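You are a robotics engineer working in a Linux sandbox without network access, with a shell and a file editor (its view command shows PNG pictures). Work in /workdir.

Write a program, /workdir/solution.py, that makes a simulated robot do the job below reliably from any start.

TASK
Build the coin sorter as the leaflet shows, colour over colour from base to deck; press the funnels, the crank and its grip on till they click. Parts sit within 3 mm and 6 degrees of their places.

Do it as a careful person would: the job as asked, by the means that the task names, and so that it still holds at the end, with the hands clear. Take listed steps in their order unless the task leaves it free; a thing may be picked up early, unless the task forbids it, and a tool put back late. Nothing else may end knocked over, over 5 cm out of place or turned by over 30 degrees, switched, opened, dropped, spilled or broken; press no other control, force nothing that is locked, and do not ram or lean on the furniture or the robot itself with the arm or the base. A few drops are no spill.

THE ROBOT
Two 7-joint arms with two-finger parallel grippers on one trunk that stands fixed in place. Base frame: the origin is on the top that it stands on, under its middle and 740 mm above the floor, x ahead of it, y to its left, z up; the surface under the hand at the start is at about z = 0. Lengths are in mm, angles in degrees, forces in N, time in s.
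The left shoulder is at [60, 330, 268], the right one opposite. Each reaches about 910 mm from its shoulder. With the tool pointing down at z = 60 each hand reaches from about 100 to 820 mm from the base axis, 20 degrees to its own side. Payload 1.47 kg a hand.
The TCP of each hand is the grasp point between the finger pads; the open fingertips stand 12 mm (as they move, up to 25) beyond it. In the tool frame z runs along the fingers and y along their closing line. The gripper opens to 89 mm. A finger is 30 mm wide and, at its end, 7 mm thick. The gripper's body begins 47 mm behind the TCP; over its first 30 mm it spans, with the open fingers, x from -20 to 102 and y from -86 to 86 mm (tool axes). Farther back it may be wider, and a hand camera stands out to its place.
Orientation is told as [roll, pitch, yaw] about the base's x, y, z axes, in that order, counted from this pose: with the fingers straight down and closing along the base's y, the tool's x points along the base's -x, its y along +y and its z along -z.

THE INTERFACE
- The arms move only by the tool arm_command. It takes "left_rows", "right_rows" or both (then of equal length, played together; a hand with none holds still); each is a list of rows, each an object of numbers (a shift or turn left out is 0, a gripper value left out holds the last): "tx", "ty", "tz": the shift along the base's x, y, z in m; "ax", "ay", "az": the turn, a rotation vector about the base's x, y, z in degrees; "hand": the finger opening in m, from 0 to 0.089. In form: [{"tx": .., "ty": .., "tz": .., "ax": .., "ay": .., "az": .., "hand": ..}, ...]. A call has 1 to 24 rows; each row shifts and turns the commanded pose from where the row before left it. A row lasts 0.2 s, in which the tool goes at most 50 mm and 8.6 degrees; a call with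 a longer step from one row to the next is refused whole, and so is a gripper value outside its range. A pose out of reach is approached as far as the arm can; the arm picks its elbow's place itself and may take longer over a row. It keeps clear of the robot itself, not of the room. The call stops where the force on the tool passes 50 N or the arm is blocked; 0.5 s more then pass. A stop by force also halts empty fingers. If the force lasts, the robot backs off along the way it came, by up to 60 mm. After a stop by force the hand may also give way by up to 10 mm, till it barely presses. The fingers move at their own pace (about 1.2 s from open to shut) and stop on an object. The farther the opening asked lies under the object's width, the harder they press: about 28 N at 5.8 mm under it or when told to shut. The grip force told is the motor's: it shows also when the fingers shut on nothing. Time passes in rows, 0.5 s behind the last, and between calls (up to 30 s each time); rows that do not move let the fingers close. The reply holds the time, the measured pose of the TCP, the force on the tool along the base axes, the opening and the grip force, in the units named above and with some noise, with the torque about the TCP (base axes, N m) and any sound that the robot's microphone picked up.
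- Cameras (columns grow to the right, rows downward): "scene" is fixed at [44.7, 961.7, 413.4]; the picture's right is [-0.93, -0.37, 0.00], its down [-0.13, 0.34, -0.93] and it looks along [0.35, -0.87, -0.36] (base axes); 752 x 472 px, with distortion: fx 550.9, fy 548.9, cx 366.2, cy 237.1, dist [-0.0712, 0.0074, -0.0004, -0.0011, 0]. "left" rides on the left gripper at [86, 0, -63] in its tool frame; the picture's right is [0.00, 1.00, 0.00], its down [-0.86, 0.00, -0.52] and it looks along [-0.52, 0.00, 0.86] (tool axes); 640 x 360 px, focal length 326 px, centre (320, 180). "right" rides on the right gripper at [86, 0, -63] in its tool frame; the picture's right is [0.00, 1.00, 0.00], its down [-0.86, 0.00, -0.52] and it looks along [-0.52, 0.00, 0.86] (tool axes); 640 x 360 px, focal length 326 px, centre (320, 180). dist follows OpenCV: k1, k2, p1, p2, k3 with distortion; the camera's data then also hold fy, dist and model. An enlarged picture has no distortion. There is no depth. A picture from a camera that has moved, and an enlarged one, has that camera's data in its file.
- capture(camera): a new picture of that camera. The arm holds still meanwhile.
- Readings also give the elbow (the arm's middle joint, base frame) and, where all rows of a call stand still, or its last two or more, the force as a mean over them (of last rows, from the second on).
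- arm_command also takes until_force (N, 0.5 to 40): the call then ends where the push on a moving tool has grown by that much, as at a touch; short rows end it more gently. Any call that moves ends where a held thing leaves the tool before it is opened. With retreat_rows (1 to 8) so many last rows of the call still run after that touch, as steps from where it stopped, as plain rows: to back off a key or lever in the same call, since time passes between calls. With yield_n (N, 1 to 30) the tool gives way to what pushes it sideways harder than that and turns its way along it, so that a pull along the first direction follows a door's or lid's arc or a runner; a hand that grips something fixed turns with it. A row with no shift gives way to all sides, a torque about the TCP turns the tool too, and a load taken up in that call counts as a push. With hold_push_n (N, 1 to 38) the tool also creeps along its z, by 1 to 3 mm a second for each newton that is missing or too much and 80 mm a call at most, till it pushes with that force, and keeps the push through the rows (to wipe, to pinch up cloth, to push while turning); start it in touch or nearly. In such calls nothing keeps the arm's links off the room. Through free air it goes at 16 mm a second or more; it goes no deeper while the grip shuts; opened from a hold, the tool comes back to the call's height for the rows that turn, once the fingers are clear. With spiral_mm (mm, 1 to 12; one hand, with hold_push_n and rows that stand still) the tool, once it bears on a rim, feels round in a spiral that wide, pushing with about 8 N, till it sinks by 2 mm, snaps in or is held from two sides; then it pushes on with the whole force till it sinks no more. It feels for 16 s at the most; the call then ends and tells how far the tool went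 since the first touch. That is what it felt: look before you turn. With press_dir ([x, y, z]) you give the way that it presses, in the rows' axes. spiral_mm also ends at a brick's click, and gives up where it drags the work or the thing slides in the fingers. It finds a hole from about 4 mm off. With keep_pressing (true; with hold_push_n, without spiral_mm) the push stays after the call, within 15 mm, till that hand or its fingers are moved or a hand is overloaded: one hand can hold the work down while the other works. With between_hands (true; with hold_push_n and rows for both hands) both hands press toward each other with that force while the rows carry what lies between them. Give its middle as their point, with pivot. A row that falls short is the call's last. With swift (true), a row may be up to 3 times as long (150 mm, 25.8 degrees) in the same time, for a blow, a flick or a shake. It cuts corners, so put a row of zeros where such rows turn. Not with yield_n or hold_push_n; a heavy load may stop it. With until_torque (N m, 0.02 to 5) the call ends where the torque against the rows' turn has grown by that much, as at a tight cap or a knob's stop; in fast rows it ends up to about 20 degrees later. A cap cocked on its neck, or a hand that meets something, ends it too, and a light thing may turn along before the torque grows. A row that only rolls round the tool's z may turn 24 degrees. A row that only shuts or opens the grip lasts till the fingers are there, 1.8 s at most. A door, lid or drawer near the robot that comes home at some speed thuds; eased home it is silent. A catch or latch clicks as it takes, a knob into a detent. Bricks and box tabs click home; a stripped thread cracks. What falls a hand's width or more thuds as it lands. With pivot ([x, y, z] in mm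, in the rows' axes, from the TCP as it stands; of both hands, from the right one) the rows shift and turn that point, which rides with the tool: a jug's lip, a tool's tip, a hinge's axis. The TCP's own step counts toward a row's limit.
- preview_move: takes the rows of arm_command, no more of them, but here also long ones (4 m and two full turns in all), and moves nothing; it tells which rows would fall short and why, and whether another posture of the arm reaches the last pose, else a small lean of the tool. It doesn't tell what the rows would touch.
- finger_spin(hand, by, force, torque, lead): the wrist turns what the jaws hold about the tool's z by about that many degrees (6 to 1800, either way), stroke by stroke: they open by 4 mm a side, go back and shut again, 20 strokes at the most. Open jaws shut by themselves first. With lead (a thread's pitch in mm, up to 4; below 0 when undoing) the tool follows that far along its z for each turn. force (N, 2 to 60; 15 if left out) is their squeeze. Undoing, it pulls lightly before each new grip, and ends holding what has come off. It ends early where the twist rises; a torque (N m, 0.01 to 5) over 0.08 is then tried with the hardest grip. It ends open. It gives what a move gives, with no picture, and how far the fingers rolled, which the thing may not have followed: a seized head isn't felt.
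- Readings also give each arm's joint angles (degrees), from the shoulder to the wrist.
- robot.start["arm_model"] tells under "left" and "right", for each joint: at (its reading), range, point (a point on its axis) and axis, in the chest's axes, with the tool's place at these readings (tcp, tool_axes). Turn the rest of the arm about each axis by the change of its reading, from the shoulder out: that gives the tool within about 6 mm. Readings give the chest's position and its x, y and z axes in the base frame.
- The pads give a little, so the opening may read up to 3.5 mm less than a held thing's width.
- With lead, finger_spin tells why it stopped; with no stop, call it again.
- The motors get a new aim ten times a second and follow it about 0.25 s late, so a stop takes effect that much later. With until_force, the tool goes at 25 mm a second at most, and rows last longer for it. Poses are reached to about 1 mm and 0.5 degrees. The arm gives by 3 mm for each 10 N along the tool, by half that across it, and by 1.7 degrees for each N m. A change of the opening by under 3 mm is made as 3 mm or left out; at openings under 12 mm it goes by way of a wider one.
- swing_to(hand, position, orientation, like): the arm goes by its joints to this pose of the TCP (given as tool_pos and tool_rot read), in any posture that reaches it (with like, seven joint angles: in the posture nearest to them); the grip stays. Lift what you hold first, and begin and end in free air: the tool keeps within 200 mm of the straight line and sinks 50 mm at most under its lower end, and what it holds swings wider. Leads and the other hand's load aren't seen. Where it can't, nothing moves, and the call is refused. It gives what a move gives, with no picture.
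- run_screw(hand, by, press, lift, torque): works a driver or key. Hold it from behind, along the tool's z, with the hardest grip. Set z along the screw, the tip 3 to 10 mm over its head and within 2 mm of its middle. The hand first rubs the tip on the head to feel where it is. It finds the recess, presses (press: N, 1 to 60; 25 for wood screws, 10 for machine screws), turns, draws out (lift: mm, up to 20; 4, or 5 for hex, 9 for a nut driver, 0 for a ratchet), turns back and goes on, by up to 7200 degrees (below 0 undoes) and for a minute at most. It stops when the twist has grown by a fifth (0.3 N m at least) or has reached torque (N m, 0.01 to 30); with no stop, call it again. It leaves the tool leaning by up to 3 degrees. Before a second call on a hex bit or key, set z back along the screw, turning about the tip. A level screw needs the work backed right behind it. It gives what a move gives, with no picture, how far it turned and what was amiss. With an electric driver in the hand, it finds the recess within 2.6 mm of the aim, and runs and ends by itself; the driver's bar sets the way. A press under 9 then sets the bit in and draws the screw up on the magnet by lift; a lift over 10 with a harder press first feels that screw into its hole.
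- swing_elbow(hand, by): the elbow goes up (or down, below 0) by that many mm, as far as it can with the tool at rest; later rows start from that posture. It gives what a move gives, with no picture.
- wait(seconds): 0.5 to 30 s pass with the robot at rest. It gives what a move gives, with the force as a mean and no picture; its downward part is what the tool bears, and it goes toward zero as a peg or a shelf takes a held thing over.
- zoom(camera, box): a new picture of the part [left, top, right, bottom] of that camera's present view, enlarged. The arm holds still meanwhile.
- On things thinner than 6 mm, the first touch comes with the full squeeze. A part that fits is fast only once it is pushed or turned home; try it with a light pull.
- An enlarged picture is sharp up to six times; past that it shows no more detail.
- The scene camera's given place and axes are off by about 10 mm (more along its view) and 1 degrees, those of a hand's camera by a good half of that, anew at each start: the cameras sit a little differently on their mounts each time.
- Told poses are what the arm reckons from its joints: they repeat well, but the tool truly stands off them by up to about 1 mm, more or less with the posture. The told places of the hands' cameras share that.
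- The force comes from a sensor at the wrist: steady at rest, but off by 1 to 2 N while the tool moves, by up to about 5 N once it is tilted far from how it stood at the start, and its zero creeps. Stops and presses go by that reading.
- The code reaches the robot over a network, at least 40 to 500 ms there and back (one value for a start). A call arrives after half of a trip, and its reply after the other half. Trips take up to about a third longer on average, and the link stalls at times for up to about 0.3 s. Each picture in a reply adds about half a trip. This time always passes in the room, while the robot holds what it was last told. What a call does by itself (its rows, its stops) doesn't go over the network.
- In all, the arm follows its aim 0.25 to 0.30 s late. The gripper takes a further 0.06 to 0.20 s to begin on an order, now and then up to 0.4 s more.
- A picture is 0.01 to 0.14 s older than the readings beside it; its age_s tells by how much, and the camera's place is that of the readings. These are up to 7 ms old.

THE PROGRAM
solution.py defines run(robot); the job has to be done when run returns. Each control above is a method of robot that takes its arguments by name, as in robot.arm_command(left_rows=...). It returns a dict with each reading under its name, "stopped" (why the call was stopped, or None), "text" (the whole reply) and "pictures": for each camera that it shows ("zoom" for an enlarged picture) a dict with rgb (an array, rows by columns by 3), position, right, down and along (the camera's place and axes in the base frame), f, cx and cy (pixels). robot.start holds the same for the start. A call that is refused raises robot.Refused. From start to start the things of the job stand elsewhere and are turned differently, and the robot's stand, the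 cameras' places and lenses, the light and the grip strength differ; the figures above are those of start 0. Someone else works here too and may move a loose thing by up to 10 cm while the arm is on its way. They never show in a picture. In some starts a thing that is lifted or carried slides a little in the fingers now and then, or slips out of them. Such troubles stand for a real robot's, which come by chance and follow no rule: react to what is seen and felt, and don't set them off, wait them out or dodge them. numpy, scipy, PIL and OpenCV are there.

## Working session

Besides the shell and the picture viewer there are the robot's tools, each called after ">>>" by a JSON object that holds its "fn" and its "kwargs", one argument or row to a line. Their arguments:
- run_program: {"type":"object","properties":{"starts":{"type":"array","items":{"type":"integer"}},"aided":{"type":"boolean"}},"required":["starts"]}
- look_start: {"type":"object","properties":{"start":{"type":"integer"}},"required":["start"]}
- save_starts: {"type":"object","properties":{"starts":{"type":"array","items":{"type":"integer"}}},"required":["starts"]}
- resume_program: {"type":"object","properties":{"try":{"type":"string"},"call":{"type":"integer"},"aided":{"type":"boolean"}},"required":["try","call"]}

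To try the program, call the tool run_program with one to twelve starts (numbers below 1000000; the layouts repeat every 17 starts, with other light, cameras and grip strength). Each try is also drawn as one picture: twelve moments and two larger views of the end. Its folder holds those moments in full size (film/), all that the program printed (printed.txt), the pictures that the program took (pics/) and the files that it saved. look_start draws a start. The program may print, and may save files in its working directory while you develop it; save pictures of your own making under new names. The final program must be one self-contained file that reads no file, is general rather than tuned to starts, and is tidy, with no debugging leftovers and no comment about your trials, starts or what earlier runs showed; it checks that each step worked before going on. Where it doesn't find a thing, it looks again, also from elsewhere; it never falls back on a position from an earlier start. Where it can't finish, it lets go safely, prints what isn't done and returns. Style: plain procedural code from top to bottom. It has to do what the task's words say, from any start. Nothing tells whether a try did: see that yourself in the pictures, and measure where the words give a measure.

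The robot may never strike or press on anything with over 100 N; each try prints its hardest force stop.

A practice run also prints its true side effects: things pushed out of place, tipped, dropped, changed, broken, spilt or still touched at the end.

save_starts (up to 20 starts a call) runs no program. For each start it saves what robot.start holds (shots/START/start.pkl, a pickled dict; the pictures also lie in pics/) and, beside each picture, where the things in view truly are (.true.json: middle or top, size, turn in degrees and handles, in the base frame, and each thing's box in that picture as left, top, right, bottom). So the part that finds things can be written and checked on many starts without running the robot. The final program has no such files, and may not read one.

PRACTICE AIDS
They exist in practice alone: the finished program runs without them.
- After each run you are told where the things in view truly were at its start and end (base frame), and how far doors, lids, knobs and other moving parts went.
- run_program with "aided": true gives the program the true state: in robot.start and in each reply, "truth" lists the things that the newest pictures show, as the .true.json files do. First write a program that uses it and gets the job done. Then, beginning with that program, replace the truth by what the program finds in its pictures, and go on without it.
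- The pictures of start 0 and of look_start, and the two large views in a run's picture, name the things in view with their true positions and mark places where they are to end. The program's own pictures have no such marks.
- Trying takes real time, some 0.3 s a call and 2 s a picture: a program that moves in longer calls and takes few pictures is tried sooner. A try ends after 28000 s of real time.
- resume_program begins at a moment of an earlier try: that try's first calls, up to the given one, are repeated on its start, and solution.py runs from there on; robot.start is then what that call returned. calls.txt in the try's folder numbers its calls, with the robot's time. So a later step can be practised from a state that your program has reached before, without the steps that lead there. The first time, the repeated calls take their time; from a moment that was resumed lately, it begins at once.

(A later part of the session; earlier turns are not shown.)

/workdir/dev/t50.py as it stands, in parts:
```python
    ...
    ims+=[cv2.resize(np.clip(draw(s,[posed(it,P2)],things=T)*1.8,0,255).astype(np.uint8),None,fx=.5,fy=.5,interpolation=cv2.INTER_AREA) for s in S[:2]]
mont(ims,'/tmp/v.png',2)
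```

>>> {"fn": "run_program", "kwargs": {
  "starts": [408,409,410,411,412,413,414,415,416,417,418,422]
}}

```text
start 408: the program ran to its end; ended at 1278 s after 839 calls; force stops 0; side effects: none; picture: runs/033_start408/film.png
truly, at the start (base frame, mm): sorter base middle [345.0, 90.0, 11.0], turned -90.0 degrees; dime sorting tube middle [360.0, -58.0, 40.0], turned 50.0 degrees; cent sorting tube middle [464.0, -150.0, 32.0], turned 115.0 degrees; nickel sorting tube middle [335.0, -284.0, 40.0], turned -90.0 degrees; quarter sorting tube middle [364.0, -124.0, 40.0], turned 73.0 degrees; sorter pillar middle [407.0, -86.0, 64.0], turned -90.0 degrees; sorter pillar middle [407.0, -152.0, 64.0], turned -90.0 degrees; sorter pillar middle [407.0, -218.0, 64.0], turned -90.0 degrees; sorter pillar middle [407.0, -284.0, 64.0], turned -90.0 degrees; sorting deck middle [430.0, 435.0, 37.0], turned -90.0 degrees; hopper ring middle [268.0, 293.0, 26.0], turned -90.0 degrees; star wheel middle [222.0, 480.0, 36.0], turned -18.0 degrees; dime funnel middle [257.0, -138.0, 21.0], turned -147.0 degrees; cent funnel middle [273.0, -282.0, 21.0], turned -18.0 degrees; nickel funnel middle [251.0, -64.0, 21.0], turned -166.0 degrees; quarter funnel middle [166.0, -239.0, 13.0], turned -166.0 degrees
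truly, at the end (base frame, mm): sorter base middle [345.0, 90.0, 11.0], turned -90.0 degrees; dime sorting tube middle [315.0, 120.0, 41.0], turned 62.0 degrees; cent sorting tube middle [315.0, 60.0, 41.0], turned 116.0 degrees; nickel sorting tube middle [375.0, 61.0, 41.0], turned -44.0 degrees; quarter sorting tube middle [375.0, 120.0, 41.0], turned 118.0 degrees; sorter pillar middle [272.0, 17.0, 64.0], turned -73.0 degrees; sorter pillar middle [418.0, 17.0, 64.0], turned -58.0 degrees; sorter pillar middle [418.0, 163.0, 64.0], turned -43.0 degrees; sorter pillar middle [272.0, 163.0, 64.0], turned -30.0 degrees; sorting deck middle [346.0, 90.0, 124.0], turned -90.0 degrees; hopper ring middle [346.0, 90.0, 131.0], turned -22.0 degrees; star wheel middle [346.0, 90.0, 141.0], turned -180.0 degrees; dime funnel middle [315.0, 120.0, 78.0], turned -111.0 degrees; cent funnel middle [315.0, 60.0, 78.0], turned 36.0 degrees; nickel funnel middle [375.0, 61.0, 78.0], turned -100.0 degrees; quarter funnel middle [375.0, 120.0, 78.0], turned 85.0 degrees
Setback: the grip does not lie as it did.
The coin sorter is built.

start 409: the program ran to its end; ended at 1204 s after 837 calls; force stops 0; side effects: none; picture: runs/033_start409/film.png
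truly, at the start (base frame, mm): sorter base middle [286.0, 31.0, 11.0], turned -169.0 degrees; dime sorting tube middle [355.0, -145.0, 40.0], turned -9.0 degrees; cent sorting tube middle [462.0, -158.0, 32.0], turned -5.0 degrees; nickel sorting tube middle [335.0, -334.0, 40.0], turned -90.0 degrees; quarter sorting tube middle [324.0, -228.0, 40.0], turned -24.0 degrees; sorter pillar middle [407.0, -136.0, 64.0], turned -90.0 degrees; sorter pillar middle [407.0, -202.0, 64.0], turned -90.0 degrees; sorter pillar middle [407.0, -268.0, 64.0], turned -90.0 degrees; sorter pillar middle [407.0, -334.0, 64.0], turned -90.0 degrees; sorting deck middle [430.0, 385.0, 37.0], turned -90.0 degrees; hopper ring middle [268.0, 243.0, 26.0], turned -90.0 degrees; star wheel middle [201.0, 380.0, 36.0], turned -5.0 degrees; dime funnel middle [263.0, -202.0, 21.0], turned -90.0 degrees; cent funnel middle [172.0, -228.0, 13.0], turned -63.0 degrees; nickel funnel middle [213.0, -132.0, 18.0], turned -115.0 degrees; quarter funnel middle [247.0, -300.0, 21.0], turned -170.0 degrees
truly, at the end (base frame, mm): sorter base middle [286.0, 31.0, 11.0], turned -169.0 degrees; cent sorting tube middle [250.0, 54.0, 41.0], turned -8.0 degrees; nickel sorting tube middle [263.0, -5.0, 41.0], turned -79.0 degrees; quarter sorting tube middle [321.0, 7.0, 41.0], turned -2.0 degrees; sorter pillar middle [343.0, 116.0, 64.0], turned -67.0 degrees; sorter pillar middle [372.0, -27.0, 64.0], turned -59.0 degrees; sorter pillar middle [200.0, 87.0, 64.0], turned -44.0 degrees; sorter pillar middle [229.0, -56.0, 64.0], turned -43.0 degrees; sorting deck middle [286.0, 30.0, 124.0], turned -169.0 degrees; hopper ring middle [287.0, 30.0, 131.0], turned 42.0 degrees; star wheel middle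 [287.0, 29.0, 141.0], turned -79.0 degrees; dime funnel middle [310.0, 66.0, 78.0], turned -47.0 degrees; cent funnel middle [250.0, 54.0, 78.0], turned 57.0 degrees; nickel funnel middle [263.0, -5.0, 78.0], turned -41.0 degrees; quarter funnel middle [321.0, 7.0, 78.0], turned 103.0 degrees; sorter crank middle [265.0, 25.0, 168.0], turned -169.0 degrees
The coin sorter is built.

start 410: the program ran to its end; ended at 1491 s after 896 calls; force stops 0; side effects: none; picture: runs/033_start410/film.png
truly, at the start (base frame, mm): sorter base middle [343.0, 145.0, 11.0], turned -82.0 degrees; dime sorting tube middle [360.0, -184.0, 40.0], turned 79.0 degrees; cent sorting tube middle [464.0, -60.0, 32.0], turned 69.0 degrees; nickel sorting tube middle [335.0, -234.0, 40.0], turned -90.0 degrees; quarter sorting tube middle [355.0, -60.0, 40.0], turned -23.0 degrees; sorter pillar middle [407.0, -36.0, 64.0], turned -90.0 degrees; sorter pillar middle [407.0, -102.0, 64.0], turned -90.0 degrees; sorter pillar middle [407.0, -168.0, 64.0], turned -90.0 degrees; sorter pillar middle [407.0, -234.0, 64.0], turned -90.0 degrees; sorting deck middle [430.0, 485.0, 37.0], turned -90.0 degrees; hopper ring middle [251.0, 362.0, 26.0], turned -8.0 degrees; star wheel middle [260.0, 510.0, 36.0], turned -90.0 degrees; dime funnel middle [464.0, -232.0, 13.0], turned 17.0 degrees; cent funnel middle [270.0, -171.0, 21.0], turned -148.0 degrees; nickel funnel middle [287.0, -8.0, 21.0], turned 60.0 degrees; quarter funnel middle [141.0, -192.0, 13.0], turned 37.0 degrees
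truly, at the end (base frame, mm): sorter base middle [343.0, 145.0, 11.0], turned -82.0 degrees; dime sorting tube middle [309.0, 171.0, 41.0], turned 128.0 degrees; cent sorting tube middle [318.0, 111.0, 41.0], turned 105.0 degrees; quarter sorting tube middle [369.0, 179.0, 41.0], turned 24.0 degrees; sorter pillar middle [281.0, 63.0, 64.0], turned -71.0 degrees; sorter pillar middle [426.0, 83.0, 64.0], turned -47.0 degrees; sorter pillar middle [261.0, 208.0, 64.0], turned -34.0 degrees; sorter pillar middle [406.0, 227.0, 64.0], turned 74.0 degrees; sorting deck middle [344.0, 145.0, 124.0], turned -82.0 degrees; hopper ring middle [345.0, 146.0, 131.0], turned 35.0 degrees; star wheel middle [344.0, 145.0, 141.0], turned -172.0 degrees; dime funnel middle [309.0, 171.0, 78.0], turned 64.0 degrees; cent funnel middle [318.0, 111.0, 78.0], turned -43.0 degrees; nickel funnel middle [377.0, 119.0, 78.0], turned 52.0 degrees; quarter funnel middle [369.0, 179.0, 78.0], turned -25.0 degrees; sorter crank middle [348.0, 123.0, 168.0], turned -82.0 degrees
Setback: the orange funnel does not lie as it did.
Setback: the left arm was stopped on its way.
The coin sorter is built.

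start 411: the program ran to its end; ended at 1363 s after 804 calls; force stops 0; side effects: none; picture: runs/033_start411/film.png
truly, at the start (base frame, mm): sorter base middle [222.0, 87.0, 11.0], turned -10.0 degrees; dime sorting tube middle [301.0, -253.0, 40.0], turned 25.0 degrees; cent sorting tube middle [297.0, -74.0, 40.0], turned -179.0 degrees; nickel sorting tube middle [413.0, -263.0, 32.0], turned -170.0 degrees; quarter sorting tube middle [285.0, -152.0, 40.0], turned -90.0 degrees; sorter pillar middle [357.0, -86.0, 64.0], turned -90.0 degrees; sorter pillar middle [357.0, -152.0, 64.0], turned -90.0 degrees; sorter pillar middle [357.0, -218.0, 64.0], turned -90.0 degrees; sorter pillar middle [357.0, -284.0, 64.0], turned -90.0 degrees; sorting deck middle [380.0, 435.0, 37.0], turned -90.0 degrees; hopper ring middle [218.0, 293.0, 26.0], turned -90.0 degrees; star wheel middle [210.0, 460.0, 36.0], turned -90.0 degrees; dime funnel middle [213.0, -152.0, 21.0], turned -90.0 degrees; cent funnel middle [236.0, -276.0, 21.0], turned -78.0 degrees; nickel funnel middle [184.0, -86.0, 21.0], turned 18.0 degrees; quarter funnel middle [15.0, -196.0, 13.0], turned 107.0 degrees
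truly, at the end (base frame, mm): sorter base middle [222.0, 87.0, 11.0], turned -10.0 degrees; dime sorting tube middle [187.0, 62.0, 41.0], turned 81.0 degrees; cent sorting tube middle [246.0, 52.0, 41.0], turned -161.0 degrees; nickel sorting tube middle [257.0, 110.0, 41.0], turned -104.0 degrees; quarter sorting tube middle [198.0, 122.0, 41.0], turned -41.0 degrees; sorter pillar middle [137.0, 28.0, 64.0], turned -54.0 degrees; sorter pillar middle [281.0, 1.0, 64.0], turned -54.0 degrees; sorter pillar middle [164.0, 171.0, 64.0], turned -110.0 degrees; sorter pillar middle [307.0, 145.0, 64.0], turned -39.0 degrees; sorting deck middle [222.0, 86.0, 124.0], turned -11.0 degrees; hopper ring middle [223.0, 85.0, 131.0], turned -26.0 degrees; star wheel middle [223.0, 86.0, 141.0], turned -100.0 degrees; dime funnel middle [187.0, 62.0, 78.0], turned 37.0 degrees; cent funnel middle [246.0, 52.0, 78.0], turned 46.0 degrees; nickel funnel middle [257.0, 110.0, 78.0], turned 53.0 degrees; quarter funnel middle [198.0, 122.0, 78.0], turned -48.0 degrees
Setback: the right arm has no clear way.
Setback: the right arm has no clear way.
The coin sorter is built.

start 412: the program ran to its end; ended at 1356 s after 862 calls; force stops 0; side effects: none; picture: runs/033_start412/film.png
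truly, at the start (base frame, mm): sorter base middle [286.0, 139.0, 11.0], turned -98.0 degrees; dime sorting tube middle [337.0, -227.0, 40.0], turned 51.0 degrees; cent sorting tube middle [343.0, -7.0, 40.0], turned 11.0 degrees; nickel sorting tube middle [267.0, -49.0, 40.0], turned -155.0 degrees; quarter sorting tube middle [488.0, -147.0, 16.0], turned 86.0 degrees; sorter pillar middle [407.0, -36.0, 64.0], turned -90.0 degrees; sorter pillar middle [407.0, -102.0, 64.0], turned -90.0 degrees; sorter pillar middle [407.0, -168.0, 64.0], turned -90.0 degrees; sorter pillar middle [407.0, -234.0, 64.0], turned -90.0 degrees; sorting deck middle [430.0, 485.0, 37.0], turned -90.0 degrees; hopper ring middle [259.0, 351.0, 26.0], turned 173.0 degrees; star wheel middle [260.0, 510.0, 36.0], turned -90.0 degrees; dime funnel middle [263.0, -102.0, 21.0], turned -90.0 degrees; cent funnel middle [269.0, -187.0, 21.0], turned -10.0 degrees; nickel funnel middle [350.0, -99.0, 21.0], turned -55.0 degrees; sorter crank middle [376.0, 309.0, 19.0], turned 178.0 degrees
truly, at the end (base frame, mm): sorter base middle [286.0, 139.0, 11.0], turned -98.0 degrees; dime sorting tube middle [260.0, 172.0, 41.0], turned 105.0 degrees; cent sorting tube middle [253.0, 113.0, 41.0], turned 37.0 degrees; nickel sorting tube middle [312.0, 105.0, 41.0], turned -150.0 degrees; quarter sorting tube middle [320.0, 165.0, 41.0], turned 52.0 degrees; sorter pillar middle [349.0, 57.0, 64.0], turned -80.0 degrees; sorter pillar middle [224.0, 221.0, 64.0], turned -20.0 degrees; sorter pillar middle [205.0, 76.0, 64.0], turned -32.0 degrees; sorter pillar middle [369.0, 201.0, 64.0], turned -34.0 degrees; sorting deck middle [287.0, 139.0, 124.0], turned -98.0 degrees; hopper ring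 middle [288.0, 139.0, 131.0], turned -125.0 degrees; star wheel middle [288.0, 139.0, 141.0], turned 173.0 degrees; dime funnel middle [260.0, 172.0, 78.0], turned -60.0 degrees; cent funnel middle [253.0, 113.0, 78.0], turned -11.0 degrees; nickel funnel middle [312.0, 105.0, 78.0], turned -42.0 degrees; quarter funnel middle [320.0, 165.0, 78.0], turned -36.0 degrees
Setback: the orange tube cannot be reached.
The coin sorter is built.

start 413: the program ran to its end; ended at 1772 s after 1058 calls; force stops 0; side effects: none; picture: runs/033_start413/film.png
truly, at the start (base frame, mm): sorter base middle [381.0, 35.0, 11.0], turned 106.0 degrees; dime sorting tube middle [495.0, -104.0, 13.0], turned 93.0 degrees; cent sorting tube middle [461.0, -214.0, 32.0], turned 146.0 degrees; nickel sorting tube middle [350.0, -265.0, 40.0], turned 110.0 degrees; quarter sorting tube middle [337.0, -204.0, 40.0], turned -91.0 degrees; sorter pillar middle [410.0, -139.0, 64.0], turned -91.0 degrees; sorter pillar middle [409.0, -205.0, 64.0], turned -91.0 degrees; sorter pillar middle [407.0, -271.0, 64.0], turned -91.0 degrees; sorter pillar middle [406.0, -337.0, 64.0], turned -91.0 degrees; sorting deck middle [424.0, 384.0, 37.0], turned -91.0 degrees; hopper ring middle [260.0, 243.0, 26.0], turned -91.0 degrees; star wheel middle [218.0, 438.0, 36.0], turned -30.0 degrees; dime funnel middle [346.0, -133.0, 21.0], turned 72.0 degrees; cent funnel middle [234.0, -350.0, 21.0], turned -147.0 degrees; nickel funnel middle [236.0, -138.0, 21.0], turned 92.0 degrees; quarter funnel middle [251.0, -228.0, 21.0], turned -56.0 degrees
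truly, at the end (base frame, mm): sorter base middle [381.0, 35.0, 11.0], turned 106.0 degrees; dime sorting tube middle [418.0, 14.0, 41.0], turned -76.0 degrees; cent sorting tube middle [401.0, 72.0, 41.0], turned -171.0 degrees; nickel sorting tube middle [344.0, 56.0, 41.0], turned -165.0 degrees; quarter sorting tube middle [360.0, -2.0, 41.0], turned -83.0 degrees; sorter pillar middle [431.0, 125.0, 64.0], turned -60.0 degrees; sorter pillar middle [331.0, -55.0, 64.0], turned -75.0 degrees; sorter pillar middle [291.0, 85.0, 64.0], turned -39.0 degrees; sorter pillar middle [472.0, -15.0, 64.0], turned -45.0 degrees; sorting deck middle [382.0, 35.0, 124.0], turned 106.0 degrees; hopper ring middle [381.0, 33.0, 131.0], turned 30.0 degrees; star wheel middle [382.0, 34.0, 141.0], turned -164.0 degrees; dime funnel middle [418.0, 14.0, 78.0], turned 93.0 degrees; cent funnel middle [401.0, 72.0, 78.0], turned 168.0 degrees; nickel funnel middle [344.0, 56.0, 78.0], turned 127.0 degrees; quarter funnel middle [360.0, -2.0, 78.0], turned 38.0 degrees
Setback: the green tube cannot be reached.
Setback: the blue tube does not lie as it did.
The coin sorter is built.

start 414: the program ran to its end; ended at 1561 s after 937 calls; force stops 0; side effects: none; picture: runs/033_start414/film.png
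truly, at the start (base frame, mm): sorter base middle [344.0, 133.0, 11.0], turned -95.0 degrees; dime sorting tube middle [338.0, -221.0, 40.0], turned -143.0 degrees; cent sorting tube middle [357.0, -153.0, 40.0], turned -1.0 degrees; nickel sorting tube middle [491.0, -60.0, 14.0], turned -88.0 degrees; quarter sorting tube middle [207.0, -79.0, 32.0], turned 157.0 degrees; sorter pillar middle [407.0, -36.0, 64.0], turned -90.0 degrees; sorter pillar middle [407.0, -102.0, 64.0], turned -90.0 degrees; sorter pillar middle [407.0, -168.0, 64.0], turned -90.0 degrees; sorter pillar middle [407.0, -234.0, 64.0], turned -90.0 degrees; sorting deck middle [431.0, 498.0, 37.0], turned -91.0 degrees; hopper ring middle [266.0, 376.0, 26.0], turned -2.0 degrees; star wheel middle [242.0, 533.0, 36.0], turned 49.0 degrees; dime funnel middle [258.0, -14.0, 21.0], turned 95.0 degrees; cent funnel middle [160.0, -192.0, 13.0], turned -62.0 degrees; nickel funnel middle [461.0, -235.0, 17.0], turned 14.0 degrees; quarter funnel middle [263.0, -168.0, 21.0], turned -90.0 degrees
truly, at the end (base frame, mm): sorter base middle [344.0, 133.0, 11.0], turned -95.0 degrees; dime sorting tube middle [317.0, 165.0, 41.0], turned -88.0 degrees; quarter sorting tube middle [377.0, 160.0, 41.0], turned -130.0 degrees; sorter pillar middle [278.0, 212.0, 64.0], turned -50.0 degrees; sorter pillar middle [265.0, 67.0, 64.0], turned -47.0 degrees; sorter pillar middle [410.0, 54.0, 64.0], turned -64.0 degrees; sorter pillar middle [424.0, 199.0, 64.0], turned -46.0 degrees; sorting deck middle [345.0, 133.0, 124.0], turned -95.0 degrees; hopper ring middle [346.0, 134.0, 131.0], turned 85.0 degrees; star wheel middle [345.0, 134.0, 141.0], turned -6.0 degrees; dime funnel middle [317.0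, 165.0, 78.0], turned 120.0 degrees; cent funnel middle [312.0, 105.0, 78.0], turned -80.0 degrees; nickel funnel middle [371.0, 100.0, 78.0], turned 62.0 degrees; quarter funnel middle [377.0, 160.0, 78.0], turned -53.0 degrees; sorter crank middle [343.0, 112.0, 168.0], turned -95.0 degrees; crank grip middle [341.0, 90.0, 184.0], turned 100.0 degrees
Setback: the orange funnel does not lie as it did.
The coin sorter is built.

start 415: the program ran to its end; ended at 2081 s after 1116 calls; force stops 0; side effects: none; picture: runs/033_start415/film.png
truly, at the start (base frame, mm): sorter base middle [423.0, 30.0, 11.0], turned 4.0 degrees; dime sorting tube middle [483.0, -303.0, 13.0], turned 86.0 degrees; cent sorting tube middle [502.0, -203.0, 13.0], turned 87.0 degrees; nickel sorting tube middle [335.0, -334.0, 40.0], turned -90.0 degrees; quarter sorting tube middle [334.0, -170.0, 40.0], turned -67.0 degrees; sorter pillar middle [407.0, -136.0, 64.0], turned -90.0 degrees; sorter pillar middle [407.0, -202.0, 64.0], turned -90.0 degrees; sorter pillar middle [407.0, -268.0, 64.0], turned -90.0 degrees; sorter pillar middle [407.0, -334.0, 64.0], turned -90.0 degrees; sorting deck middle [430.0, 385.0, 37.0], turned -90.0 degrees; hopper ring middle [268.0, 243.0, 26.0], turned -90.0 degrees; star wheel middle [260.0, 410.0, 36.0], turned -90.0 degrees; dime funnel middle [319.0, -263.0, 21.0], turned -4.0 degrees; cent funnel middle [282.0, -337.0, 21.0], turned 3.0 degrees; nickel funnel middle [275.0, -110.0, 21.0], turned -3.0 degrees; sorter crank middle [407.0, 225.0, 19.0], turned 0.0 degrees
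truly, at the end (base frame, mm): sorter base middle [423.0, 30.0, 11.0], turned 4.0 degrees; dime sorting tube middle [395.0, -2.0, 41.0], turned 44.0 degrees; cent sorting tube middle [455.0, 2.0, 41.0], turned -85.0 degrees; nickel sorting tube middle [451.0, 62.0, 41.0], turned -54.0 degrees; quarter sorting tube middle [391.0, 57.0, 41.0], turned -81.0 degrees; sorter pillar middle [345.0, 97.0, 64.0], turned -23.0 degrees; sorter pillar middle [356.0, -48.0, 64.0], turned -87.0 degrees; sorter pillar middle [501.0, -38.0, 64.0], turned -60.0 degrees; sorter pillar middle [491.0, 107.0, 64.0], turned -36.0 degrees; sorting deck middle [424.0, 30.0, 124.0], turned 4.0 degrees; hopper ring middle [423.0, 30.0, 131.0], turned 79.0 degrees; star wheel middle [424.0, 30.0, 141.0], turned 93.0 degrees; dime funnel middle [395.0, -2.0, 78.0], turned 40.0 degrees; cent funnel middle [455.0, 2.0, 78.0], turned 116.0 degrees; nickel funnel middle [451.0, 62.0, 78.0], turned -9.0 degrees; quarter funnel middle [391.0, 57.0, 78.0], turned 17.0 degrees
Setback: the red tube cannot be reached.
Setback: the right hand was stopped on its way.
Setback: the pillar has slipped out.
Setback: the right hand was stopped on its way.
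The coin sorter is built.

start 416: the program ran to its end; ended at 1409 s after 843 calls; force stops 0; side effects: none; picture: runs/033_start416/film.png
truly, at the start (base frame, mm): sorter base middle [299.0, 146.0, 11.0], turned 99.0 degrees; dime sorting tube middle [343.0, -37.0, 40.0], turned 29.0 degrees; cent sorting tube middle [461.0, -12.0, 32.0], turned -147.0 degrees; nickel sorting tube middle [335.0, -234.0, 40.0], turned -90.0 degrees; quarter sorting tube middle [335.0, -102.0, 40.0], turned -90.0 degrees; sorter pillar middle [407.0, -36.0, 64.0], turned -90.0 degrees; sorter pillar middle [407.0, -102.0, 64.0], turned -90.0 degrees; sorter pillar middle [407.0, -168.0, 64.0], turned -90.0 degrees; sorter pillar middle [407.0, -234.0, 64.0], turned -90.0 degrees; sorting deck middle [430.0, 485.0, 37.0], turned -90.0 degrees; hopper ring middle [268.0, 343.0, 26.0], turned -90.0 degrees; star wheel middle [214.0, 531.0, 36.0], turned 115.0 degrees; dime funnel middle [263.0, -102.0, 21.0], turned -90.0 degrees; cent funnel middle [264.0, -181.0, 21.0], turned 151.0 degrees; nickel funnel middle [243.0, -3.0, 21.0], turned 4.0 degrees; quarter funnel middle [148.0, -153.0, 13.0], turned 137.0 degrees
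truly, at the end (base frame, mm): sorter base middle [299.0, 146.0, 11.0], turned 99.0 degrees; dime sorting tube middle [334.0, 121.0, 41.0], turned 50.0 degrees; cent sorting tube middle [325.0, 181.0, 41.0], turned -139.0 degrees; nickel sorting tube middle [265.0, 172.0, 41.0], turned -28.0 degrees; quarter sorting tube middle [274.0, 113.0, 41.0], turned -131.0 degrees; sorter pillar middle [217.0, 208.0, 64.0], turned -36.0 degrees; sorter pillar middle [361.0, 229.0, 64.0], turned -49.0 degrees; sorter pillar middle [383.0, 85.0, 64.0], turned -47.0 degrees; sorter pillar middle [239.0, 63.0, 64.0], turned -32.0 degrees; sorting deck middle [300.0, 146.0, 124.0], turned 99.0 degrees; hopper ring middle [301.0, 146.0, 131.0], turned -40.0 degrees; star wheel middle [301.0, 146.0, 141.0], turned 8.0 degrees; dime funnel middle [334.0, 121.0, 78.0], turned -50.0 degrees; cent funnel middle [325.0, 181.0, 78.0], turned 176.0 degrees; nickel funnel middle [265.0, 172.0, 78.0], turned 46.0 degrees; quarter funnel middle [274.0, 113.0, 78.0], turned 41.0 degrees
Setback: the right arm has no clear way.
The coin sorter is built.

start 417: the program ran to its end; ended at 1733 s after 961 calls; force stops 0; side effects: none; picture: runs/033_start417/film.png
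truly, at the start (base frame, mm): sorter base middle [282.0, 140.0, 11.0], turned -9.0 degrees; dime sorting tube middle [485.0, -198.0, 12.0], turned -89.0 degrees; cent sorting tube middle [462.0, -73.0, 32.0], turned 119.0 degrees; nickel sorting tube middle [302.0, -222.0, 40.0], turned 177.0 degrees; quarter sorting tube middle [347.0, -120.0, 40.0], turned 72.0 degrees; sorter pillar middle [407.0, -36.0, 64.0], turned -90.0 degrees; sorter pillar middle [407.0, -102.0, 64.0], turned -90.0 degrees; sorter pillar middle [407.0, -168.0, 64.0], turned -90.0 degrees; sorter pillar middle [407.0, -234.0, 64.0], turned -90.0 degrees; sorting deck middle [430.0, 485.0, 37.0], turned -90.0 degrees; hopper ring middle [268.0, 343.0, 26.0], turned -90.0 degrees; star wheel middle [236.0, 538.0, 36.0], turned -156.0 degrees; dime funnel middle [330.0, -34.0, 21.0], turned 37.0 degrees; cent funnel middle [142.0, -187.0, 13.0], turned -30.0 degrees; nickel funnel middle [205.0, -89.0, 13.0], turned 42.0 degrees; quarter funnel middle [263.0, -168.0, 21.0], turned -90.0 degrees
truly, at the end (base frame, mm): sorter base middle [282.0, 140.0, 11.0], turned -9.0 degrees; dime sorting tube middle [248.0, 115.0, 41.0], turned -109.0 degrees; cent sorting tube middle [307.0, 105.0, 41.0], turned 124.0 degrees; nickel sorting tube middle [317.0, 165.0, 41.0], turned -129.0 degrees; quarter sorting tube middle [258.0, 175.0, 41.0], turned 107.0 degrees; sorter pillar middle [366.0, 200.0, 64.0], turned -67.0 degrees; sorter pillar middle [343.0, 56.0, 64.0], turned -77.0 degrees; sorter pillar middle [198.0, 80.0, 64.0], turned -94.0 degrees; sorter pillar middle [222.0, 224.0, 64.0], turned -23.0 degrees; sorting deck middle [282.0, 140.0, 124.0], turned -9.0 degrees; hopper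 ring middle [283.0, 140.0, 131.0], turned -31.0 degrees; star wheel middle [282.0, 140.0, 141.0], turned 78.0 degrees; dime funnel middle [248.0, 115.0, 78.0], turned 49.0 degrees; cent funnel middle [307.0, 105.0, 78.0], turned -108.0 degrees; nickel funnel middle [317.0, 165.0, 78.0], turned 110.0 degrees; quarter funnel middle [258.0, 175.0, 78.0], turned -38.0 degrees
Setback: the green tube cannot be reached.
Setback: the left arm was stopped on its way.
The coin sorter is built.

start 418: the program ran to its end; ended at 1325 s after 908 calls; force stops 0; side effects: none; picture: runs/033_start418/film.png
truly, at the start (base frame, mm): sorter base middle [285.0, 136.0, 11.0], turned 83.0 degrees; dime sorting tube middle [335.0, -168.0, 40.0], turned -90.0 degrees; cent sorting tube middle [459.0, -127.0, 32.0], turned -149.0 degrees; nickel sorting tube middle [493.0, -209.0, 14.0], turned 86.0 degrees; quarter sorting tube middle [315.0, -114.0, 40.0], turned -96.0 degrees; sorter pillar middle [407.0, -36.0, 64.0], turned -90.0 degrees; sorter pillar middle [407.0, -102.0, 64.0], turned -90.0 degrees; sorter pillar middle [407.0, -168.0, 64.0], turned -90.0 degrees; sorter pillar middle [407.0, -234.0, 64.0], turned -90.0 degrees; sorting deck middle [430.0, 485.0, 37.0], turned -90.0 degrees; hopper ring middle [261.0, 370.0, 26.0], turned 88.0 degrees; star wheel middle [260.0, 510.0, 36.0], turned -90.0 degrees; dime funnel middle [263.0, -102.0, 21.0], turned -90.0 degrees; cent funnel middle [82.0, -185.0, 13.0], turned -178.0 degrees; nickel funnel middle [240.0, -31.0, 21.0], turned -157.0 degrees; quarter funnel middle [240.0, -221.0, 21.0], turned 79.0 degrees
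truly, at the end (base frame, mm): sorter base middle [285.0, 136.0, 11.0], turned 83.0 degrees; dime sorting tube middle [311.0, 102.0, 41.0], turned -69.0 degrees; nickel sorting tube middle [259.0, 169.0, 41.0], turned 47.0 degrees; quarter sorting tube middle [252.0, 110.0, 41.0], turned -86.0 degrees; sorter pillar middle [349.0, 54.0, 64.0], turned -66.0 degrees; sorter pillar middle [367.0, 199.0, 64.0], turned -45.0 degrees; sorter pillar middle [222.0, 217.0, 64.0], turned -29.0 degrees; sorter pillar middle [204.0, 72.0, 64.0], turned -36.0 degrees; sorting deck middle [286.0, 135.0, 124.0], turned 83.0 degrees; hopper ring middle [286.0, 135.0, 131.0], turned 92.0 degrees; star wheel middle [286.0, 134.0, 141.0], turned 175.0 degrees; dime funnel middle [311.0, 102.0, 78.0], turned -64.0 degrees; cent funnel middle [319.0, 162.0, 78.0], turned 66.0 degrees; nickel funnel middle [259.0, 169.0, 78.0], turned -98.0 degrees; quarter funnel middle [252.0, 110.0, 78.0], turned 144.0 degrees; sorter crank middle [287.0, 156.0, 168.0], turned 85.0 degrees
Setback: the blue tube cannot be reached.
Setback: the hopper ring does not lie as it did.
The coin sorter is built.

start 422: the program ran to its end; ended at 1387 s after 882 calls; force stops 0; side effects: none; picture: runs/033_start422/film.png
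truly, at the start (base frame, mm): sorter base middle [429.0, 128.0, 11.0], turned -79.0 degrees; dime sorting tube middle [335.0, -168.0, 40.0], turned -90.0 degrees; cent sorting tube middle [368.0, -53.0, 40.0], turned -172.0 degrees; nickel sorting tube middle [349.0, -229.0, 40.0], turned -98.0 degrees; quarter sorting tube middle [498.0, -268.0, 16.0], turned 89.0 degrees; sorter pillar middle [407.0, -36.0, 64.0], turned -90.0 degrees; sorter pillar middle [407.0, -102.0, 64.0], turned -90.0 degrees; sorter pillar middle [407.0, -168.0, 64.0], turned -90.0 degrees; sorter pillar middle [407.0, -234.0, 64.0], turned -90.0 degrees; sorting deck middle [430.0, 485.0, 37.0], turned -90.0 degrees; hopper ring middle [268.0, 343.0, 26.0], turned -90.0 degrees; star wheel middle [227.0, 501.0, 36.0], turned -150.0 degrees; nickel funnel middle [270.0, -17.0, 21.0], turned 5.0 degrees; quarter funnel middle [154.0, -188.0, 13.0], turned -44.0 degrees; sorter crank middle [407.0, 286.0, 19.0], turned 127.0 degrees; crank grip middle [490.0, 325.0, 23.0], turned -90.0 degrees
truly, at the end (base frame, mm): sorter base middle [429.0, 128.0, 11.0], turned -79.0 degrees; dime sorting tube middle [394.0, 152.0, 41.0], turned -62.0 degrees; cent sorting tube middle [405.0, 93.0, 41.0], turned -121.0 degrees; nickel sorting tube middle [464.0, 104.0, 41.0], turned -62.0 degrees; quarter sorting tube middle [453.0, 163.0, 41.0], turned 35.0 degrees; sorter pillar middle [371.0, 43.0, 64.0], turned -81.0 degrees; sorter pillar middle [514.0, 70.0, 64.0], turned -43.0 degrees; sorter pillar middle [344.0, 187.0, 64.0], turned -48.0 degrees; sorter pillar middle [488.0, 213.0, 64.0], turned 32.0 degrees; sorting deck middle [430.0, 128.0, 124.0], turned -80.0 degrees; hopper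 ring middle [430.0, 128.0, 131.0], turned 90.0 degrees; star wheel middle [430.0, 128.0, 141.0], turned -169.0 degrees; dime funnel middle [394.0, 152.0, 78.0], turned -23.0 degrees; cent funnel middle [405.0, 93.0, 78.0], turned -103.0 degrees; nickel funnel middle [464.0, 104.0, 78.0], turned 9.0 degrees; quarter funnel middle [453.0, 163.0, 78.0], turned 102.0 degrees
Setback: the orange tube cannot be reached.
Setback: the red funnel does not lie as it did.
The coin sorter is built.
```

```bash
cd /workdir; for s in 410 417 415; do echo "== $s"; grep -n -B4 -A1 "was stopped on its way" runs/033_start$s/log.txt | cut -c1-260; done; for s in 411 416; do echo "== $s"; grep -n -B4 "no clear way" runs/033_start$s/log.txt | cut -c1-220; done; grep -c "left the tool" runs/033_*/log.txt; ls runs/033_start408/film
cat > dev/ends.py <<'E'
import sys,glob,cv2,numpy as np
ims=[]
for d in sorted(glob.glob(f'/workdir/runs/{int(sys.argv[1]):03d}_start*')):
    f=sorted(glob.glob(d+'/film/*'))
    im=cv2.imread(d+'/film.png'); h=im.shape[0]
    im=cv2.imread([x for x in f][-1]) if len(sys.argv)>2 else im[600:,:640]
    cv2.putText(im,d.split('start')[-1],(4,20),0,.7,(0,255,255),2); ims.append(im)
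print(f)
E
python dev/ends.py 33
```

```text
== 410
289-1338.8 #808   plan_transfer grip = plan left c49 tool <[139.6 580.2  34.5] z[   0    0 -100] a179.8> q[-67. -39.  -6. 162.  -4.  57. 111.]  
290-1349.1 #815   follow grip shot110 = True q0.85 <[138.3 580.    1.6] z[  0   0 100] a-0.2> 
291-1355.3 #818   follow grip shot111 = True q0.75 <[138.3 579.9   1.2] z[  0   0 100] a-0.2> 
292-1369.0 #826       | swing_to heard: thud / stopped (left hand): the held thing left the tool thud
293:1370.2 #827   carry left !! the left arm was stopped on its way
294:1370.2 #827  do_step grip !! the left arm was stopped on its way
295-1370.2 #827  > withdraw left
== 417
306-1419.9 #770   follow star wheel shot105 = True q0.81 <[236.  538.3   7.9] z[  0   0 100] a-156.2> 
307-1425.3 #773   follow star wheel shot106 = True q0.79 <[236.1 538.2   7.8] z[  0   0 100] a-156.2> 
308-1436.5 #779      | arm_command heard: thud 
309-1437.5 #780       | swing_to stopped (left hand): the held thing left the tool 
310:1438.8 #781   carry left !! the left arm was stopped on its way
311:1438.8 #781  do_step star wheel !! the left arm was stopped on its way
312-1438.8 #781  > withdraw left
== 415
146- 744.2 #390   follow red tube shot61 = True q0.85 <[148.1 104.9  13.3] z[100  -1   0] a-0.5> 
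147- 751.6 #393   follow red tube shot62 = True q0.91 <[149.1 105.   13.3] z[100  -1   0] a-0.5> 
148- 770.0 #403   carry right = <[454.7   1.7   8.6] z[  0   0 100] a-71.0> [  28.   15.  -13.  119.   68.   74. -132.] 
149- 771.3 #404      | arm_command heard: thud / stopped in row 1 (right hand): the held thing left the tool thud
150: 771.3 #404  do_step red tube !! the right hand was stopped on its way
151- 771.3 #404  > withdraw right
--
321-1404.0 #768   follow pillar shot106 = True q0.82 <[ 407.  -135.8    8.1] z[  0   0 100] a-126.0> 
322-1408.2 #771   follow pillar shot107 = True q0.88 <[ 406.9 -136.3    8.1] z[  0   0 100] a-126.0> 
323-1423.2 #779   carry right = <[344.8  97.6   8.7] z[  0   0 100] a-85.9> [ 20.  10.  39. 106.  -7.  66. -33.] 
324-1427.0 #780      | arm_command stopped in row 5 (right hand): the held thing left the tool 
325:1427.0 #780  do_step pillar !! the right hand was stopped on its way
326-1427.0 #780  > withdraw right
== 411
124- 714.4 #409       | arm_command heard: snap 
125- 717.3 #411   push_home <[254.5 113.8 102.6] z[ 15 -22 -97] a-55.5> = -1.37 <[254.9 114.3 101.1] z[ 15 -22 -97] a-55.5>snap 
126- 721.5 #414  > do_step orange funnel
127- 721.5 #414   plan_transfer orange funnel = plan right c126 tool <[   9.2 -193.6   37.7] z[ 47 -17 -87] a160.5> q[ -4.  31. 145. 152. -23.  86.  -3.]  [9s]
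128: 721.5 #414  do_step orange funnel !! the right arm has no clear way
129- 721.5 #414  > withdraw right
130- 733.1 #415  > do_step orange funnel
131- 733.1 #415   plan_transfer orange funnel = plan right c135 tool <[   9.2 -193.6   37.7] z[ 47 -17 -87] a160.5> q[  8.  36. 135. 151. -27.  90.   3.]  [9s]
132: 733.1 #415  do_step orange funnel !! the right arm has no clear way
== 416
228- 958.3 #557   measure_anchor base = True 0.87 <[299.4 146.1  -0.2] z[  0   0 100] a98.7> 
229- 958.3 #557   sits_right pillar (shot74) = True q0.84 off [ 0.1  0.  -0.7] (0.72,0.01) 
230- 958.3 #557  > do_step pillar
231- 958.3 #557   plan_transfer pillar = plan right c51 tool <[407.  -35.7 107.1] z[   0    0 -100] a-31.0> q[105.  -1. -65. 124.  -1.  57.  72.]  [3s]
232: 967.6 #561  do_step pillar !! the right arm has no clear way
runs/033_start408/log.txt:0
runs/033_start409/log.txt:0
runs/033_start410/log.txt:1
runs/033_start411/log.txt:0
runs/033_start412/log.txt:0
runs/033_start413/log.txt:0
runs/033_start414/log.txt:0
runs/033_start415/log.txt:3
runs/033_start416/log.txt:0
runs/033_start417/log.txt:1
runs/033_start418/log.txt:0
runs/033_start422/log.txt:0
00_0s.png
01_35s.png
02_73s.png
03_112s.png
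04_194s.png
05_302s.png
06_440s.png
07_602s.png
08_823s.png
09_965s.png
10_1128s.png
11_1278s.png
['/workdir/runs/033_start422/film/00_0s.png', '/workdir/runs/033_start422/film/01_38s.png', '/workdir/runs/033_start422/film/02_88s.png', '/workdir/runs/033_start422/film/03_125s.png', '/workdir/runs/033_start422/film/04_210s.png', '/workdir/runs/033_start422/film/05_306s.png', '/workdir/runs/033_start422/film/06_490s.png', '/workdir/runs/033_start422/film/07_674s.png', '/workdir/runs/033_start422/film/08_832s.png', '/workdir/runs/033_start422/film/09_975s.png', '/workdir/runs/033_start422/film/10_1200s.png', '/workdir/runs/033_start422/film/11_1387s.png']
```

```bash
cd /workdir; cat > dev/ends.py <<'E'
import sys,glob,cv2,numpy as np
ims=[]
for d in sorted(glob.glob(f'/workdir/runs/{int(sys.argv[1]):03d}_start*')):
    im=cv2.imread(sorted(glob.glob(d+'/film/*'))[-1]); hsv=cv2.cvtColor(cv2.GaussianBlur(im,(0,0),1),cv2.COLOR_BGR2HSV)
    big=cv2.imread(d+'/film.png')[600:,:640]; m=(big[...,0]>200)&(big[...,2]>200)&(big[...,1]<70)
    ys,xs=np.nonzero(m); k=im.shape[1]/640; off=(400-im.shape[0]/k)/2
    cx,cy=(np.median(xs)*k,(np.median(ys)-off)*k) if len(xs) else (im.shape[1]/2,im.shape[0]/2)
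    r=int(75*k); c=cv2.getRectSubPix(im,(2*r,2*r),(float(cx),float(cy-8*k))); c=cv2.resize(c,(330,330),interpolation=cv2.INTER_CUBIC)
    cv2.putText(c,d.split('start')[-1],(4,20),0,.7,(0,255,255),2); ims.append(c)
while len(ims)%4: ims.append(ims[0]*0)
cv2.imwrite('/tmp/v.png',np.vstack([np.hstack(ims[i:i+4]) for i in range(0,len(ims),4)]))
E
python dev/ends.py 33; sed -n 228,240p runs/033_start416/log.txt | cut -c1-200;  sed -n 133,140p runs/033_start411/log.txt | cut -c1-200; grep -h "REFUSED" runs/033_*/log.txt | cut -c1-200 | head; grep -h "end; cpu" runs/033_*/log.txt
```

```text
 958.3 #557   measure_anchor base = True 0.87 <[299.4 146.1  -0.2] z[  0   0 100] a98.7> 
 958.3 #557   sits_right pillar (shot74) = True q0.84 off [ 0.1  0.  -0.7] (0.72,0.01) 
 958.3 #557  > do_step pillar
 958.3 #557   plan_transfer pillar = plan right c51 tool <[407.  -35.7 107.1] z[   0    0 -100] a-31.0> q[105.  -1. -65. 124.  -1.  57.  72.]  [3s]
 967.6 #561  do_step pillar !! the right arm has no clear way
 967.6 #561  > withdraw right
 968.9 #562  > do_step pillar
 968.9 #562   plan_transfer pillar = plan right c47 tool <[ 407.1 -233.6  107. ] z[   0    0 -100] a-64.0> q[ -8. -20.  23. 142.   9.  57.  72.]  [2s]
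 979.5 #569   follow pillar shot75 = True q0.89 <[ 407.2 -233.8    8.5] z[  0   0 100] a116.0> 
 983.8 #572   follow pillar shot76 = True q0.91 <[ 407.3 -234.2    8.7] z[  0   0 100] a116.0> 
 999.9 #580   carry right = <[238.2  62.9   8.8] z[  0   0 100] a173.7> [ 19. -10.  44. 124.   8.  64.  65.] 
1006.5 #583   measure_load shot77 d [-0.1 -0.1  0.1] [ 0.1 -0.   0. ] share 0.89 fits 2 w 18.0
1006.5 #583   measure_anchor base = True 0.87 <[299.6 146.6  -0.2] z[  0   0 100] a98.7> 
 733.1 #415  > withdraw right
 744.8 #416  > do_step orange funnel
 744.8 #416   plan_transfer orange funnel = plan right c140 tool <[   9.2 -193.6   37.7] z[ 47 -17 -87] a160.5> q[154. -26. -14. 152. -15.  83. -12.]  [8s]
 777.2 #431   follow orange funnel shot62 = True q0.82 <[  14.8 -196.     0.2] z[  0   0 100] a-19.5> 
 784.2 #434   follow orange funnel shot63 = True q0.84 <[  14.5 -195.9    0.7] z[  0   0 100] a-19.5> 
 810.7 #448   carry right = <[197.6 121.3  65.2] z[  0   0 100] a-175.5> [ 81.  18. -23. 106.  31.  78.  42.] 
 814.2 #451   measure_load shot64 d [0.  0.1 0.1] [ 0.  -0.4 -0. ] share 0.84 fits 2 w 43.5
 814.2 #451   measure_anchor base = True 0.69 <[222.1  86.5   0.2] z[  0   0 100] a-10.4> 
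1277.8 #839  end; cpu 400 wall 2632
1204.3 #837  end; cpu 288 wall 2258
1490.8 #896  end; cpu 340 wall 2521
1362.6 #804  end; cpu 326 wall 2426
1356.3 #862  end; cpu 428 wall 2698
1771.5 #1058 end; cpu 783 wall 3430
1561.1 #937  end; cpu 338 wall 2564
2081.0 #1116 end; cpu 809 wall 3357
1408.9 #843  end; cpu 395 wall 2677
1732.8 #961  end; cpu 408 wall 2809
1324.7 #908  end; cpu 334 wall 2445
1386.4 #882  end; cpu 322 wall 2424
```

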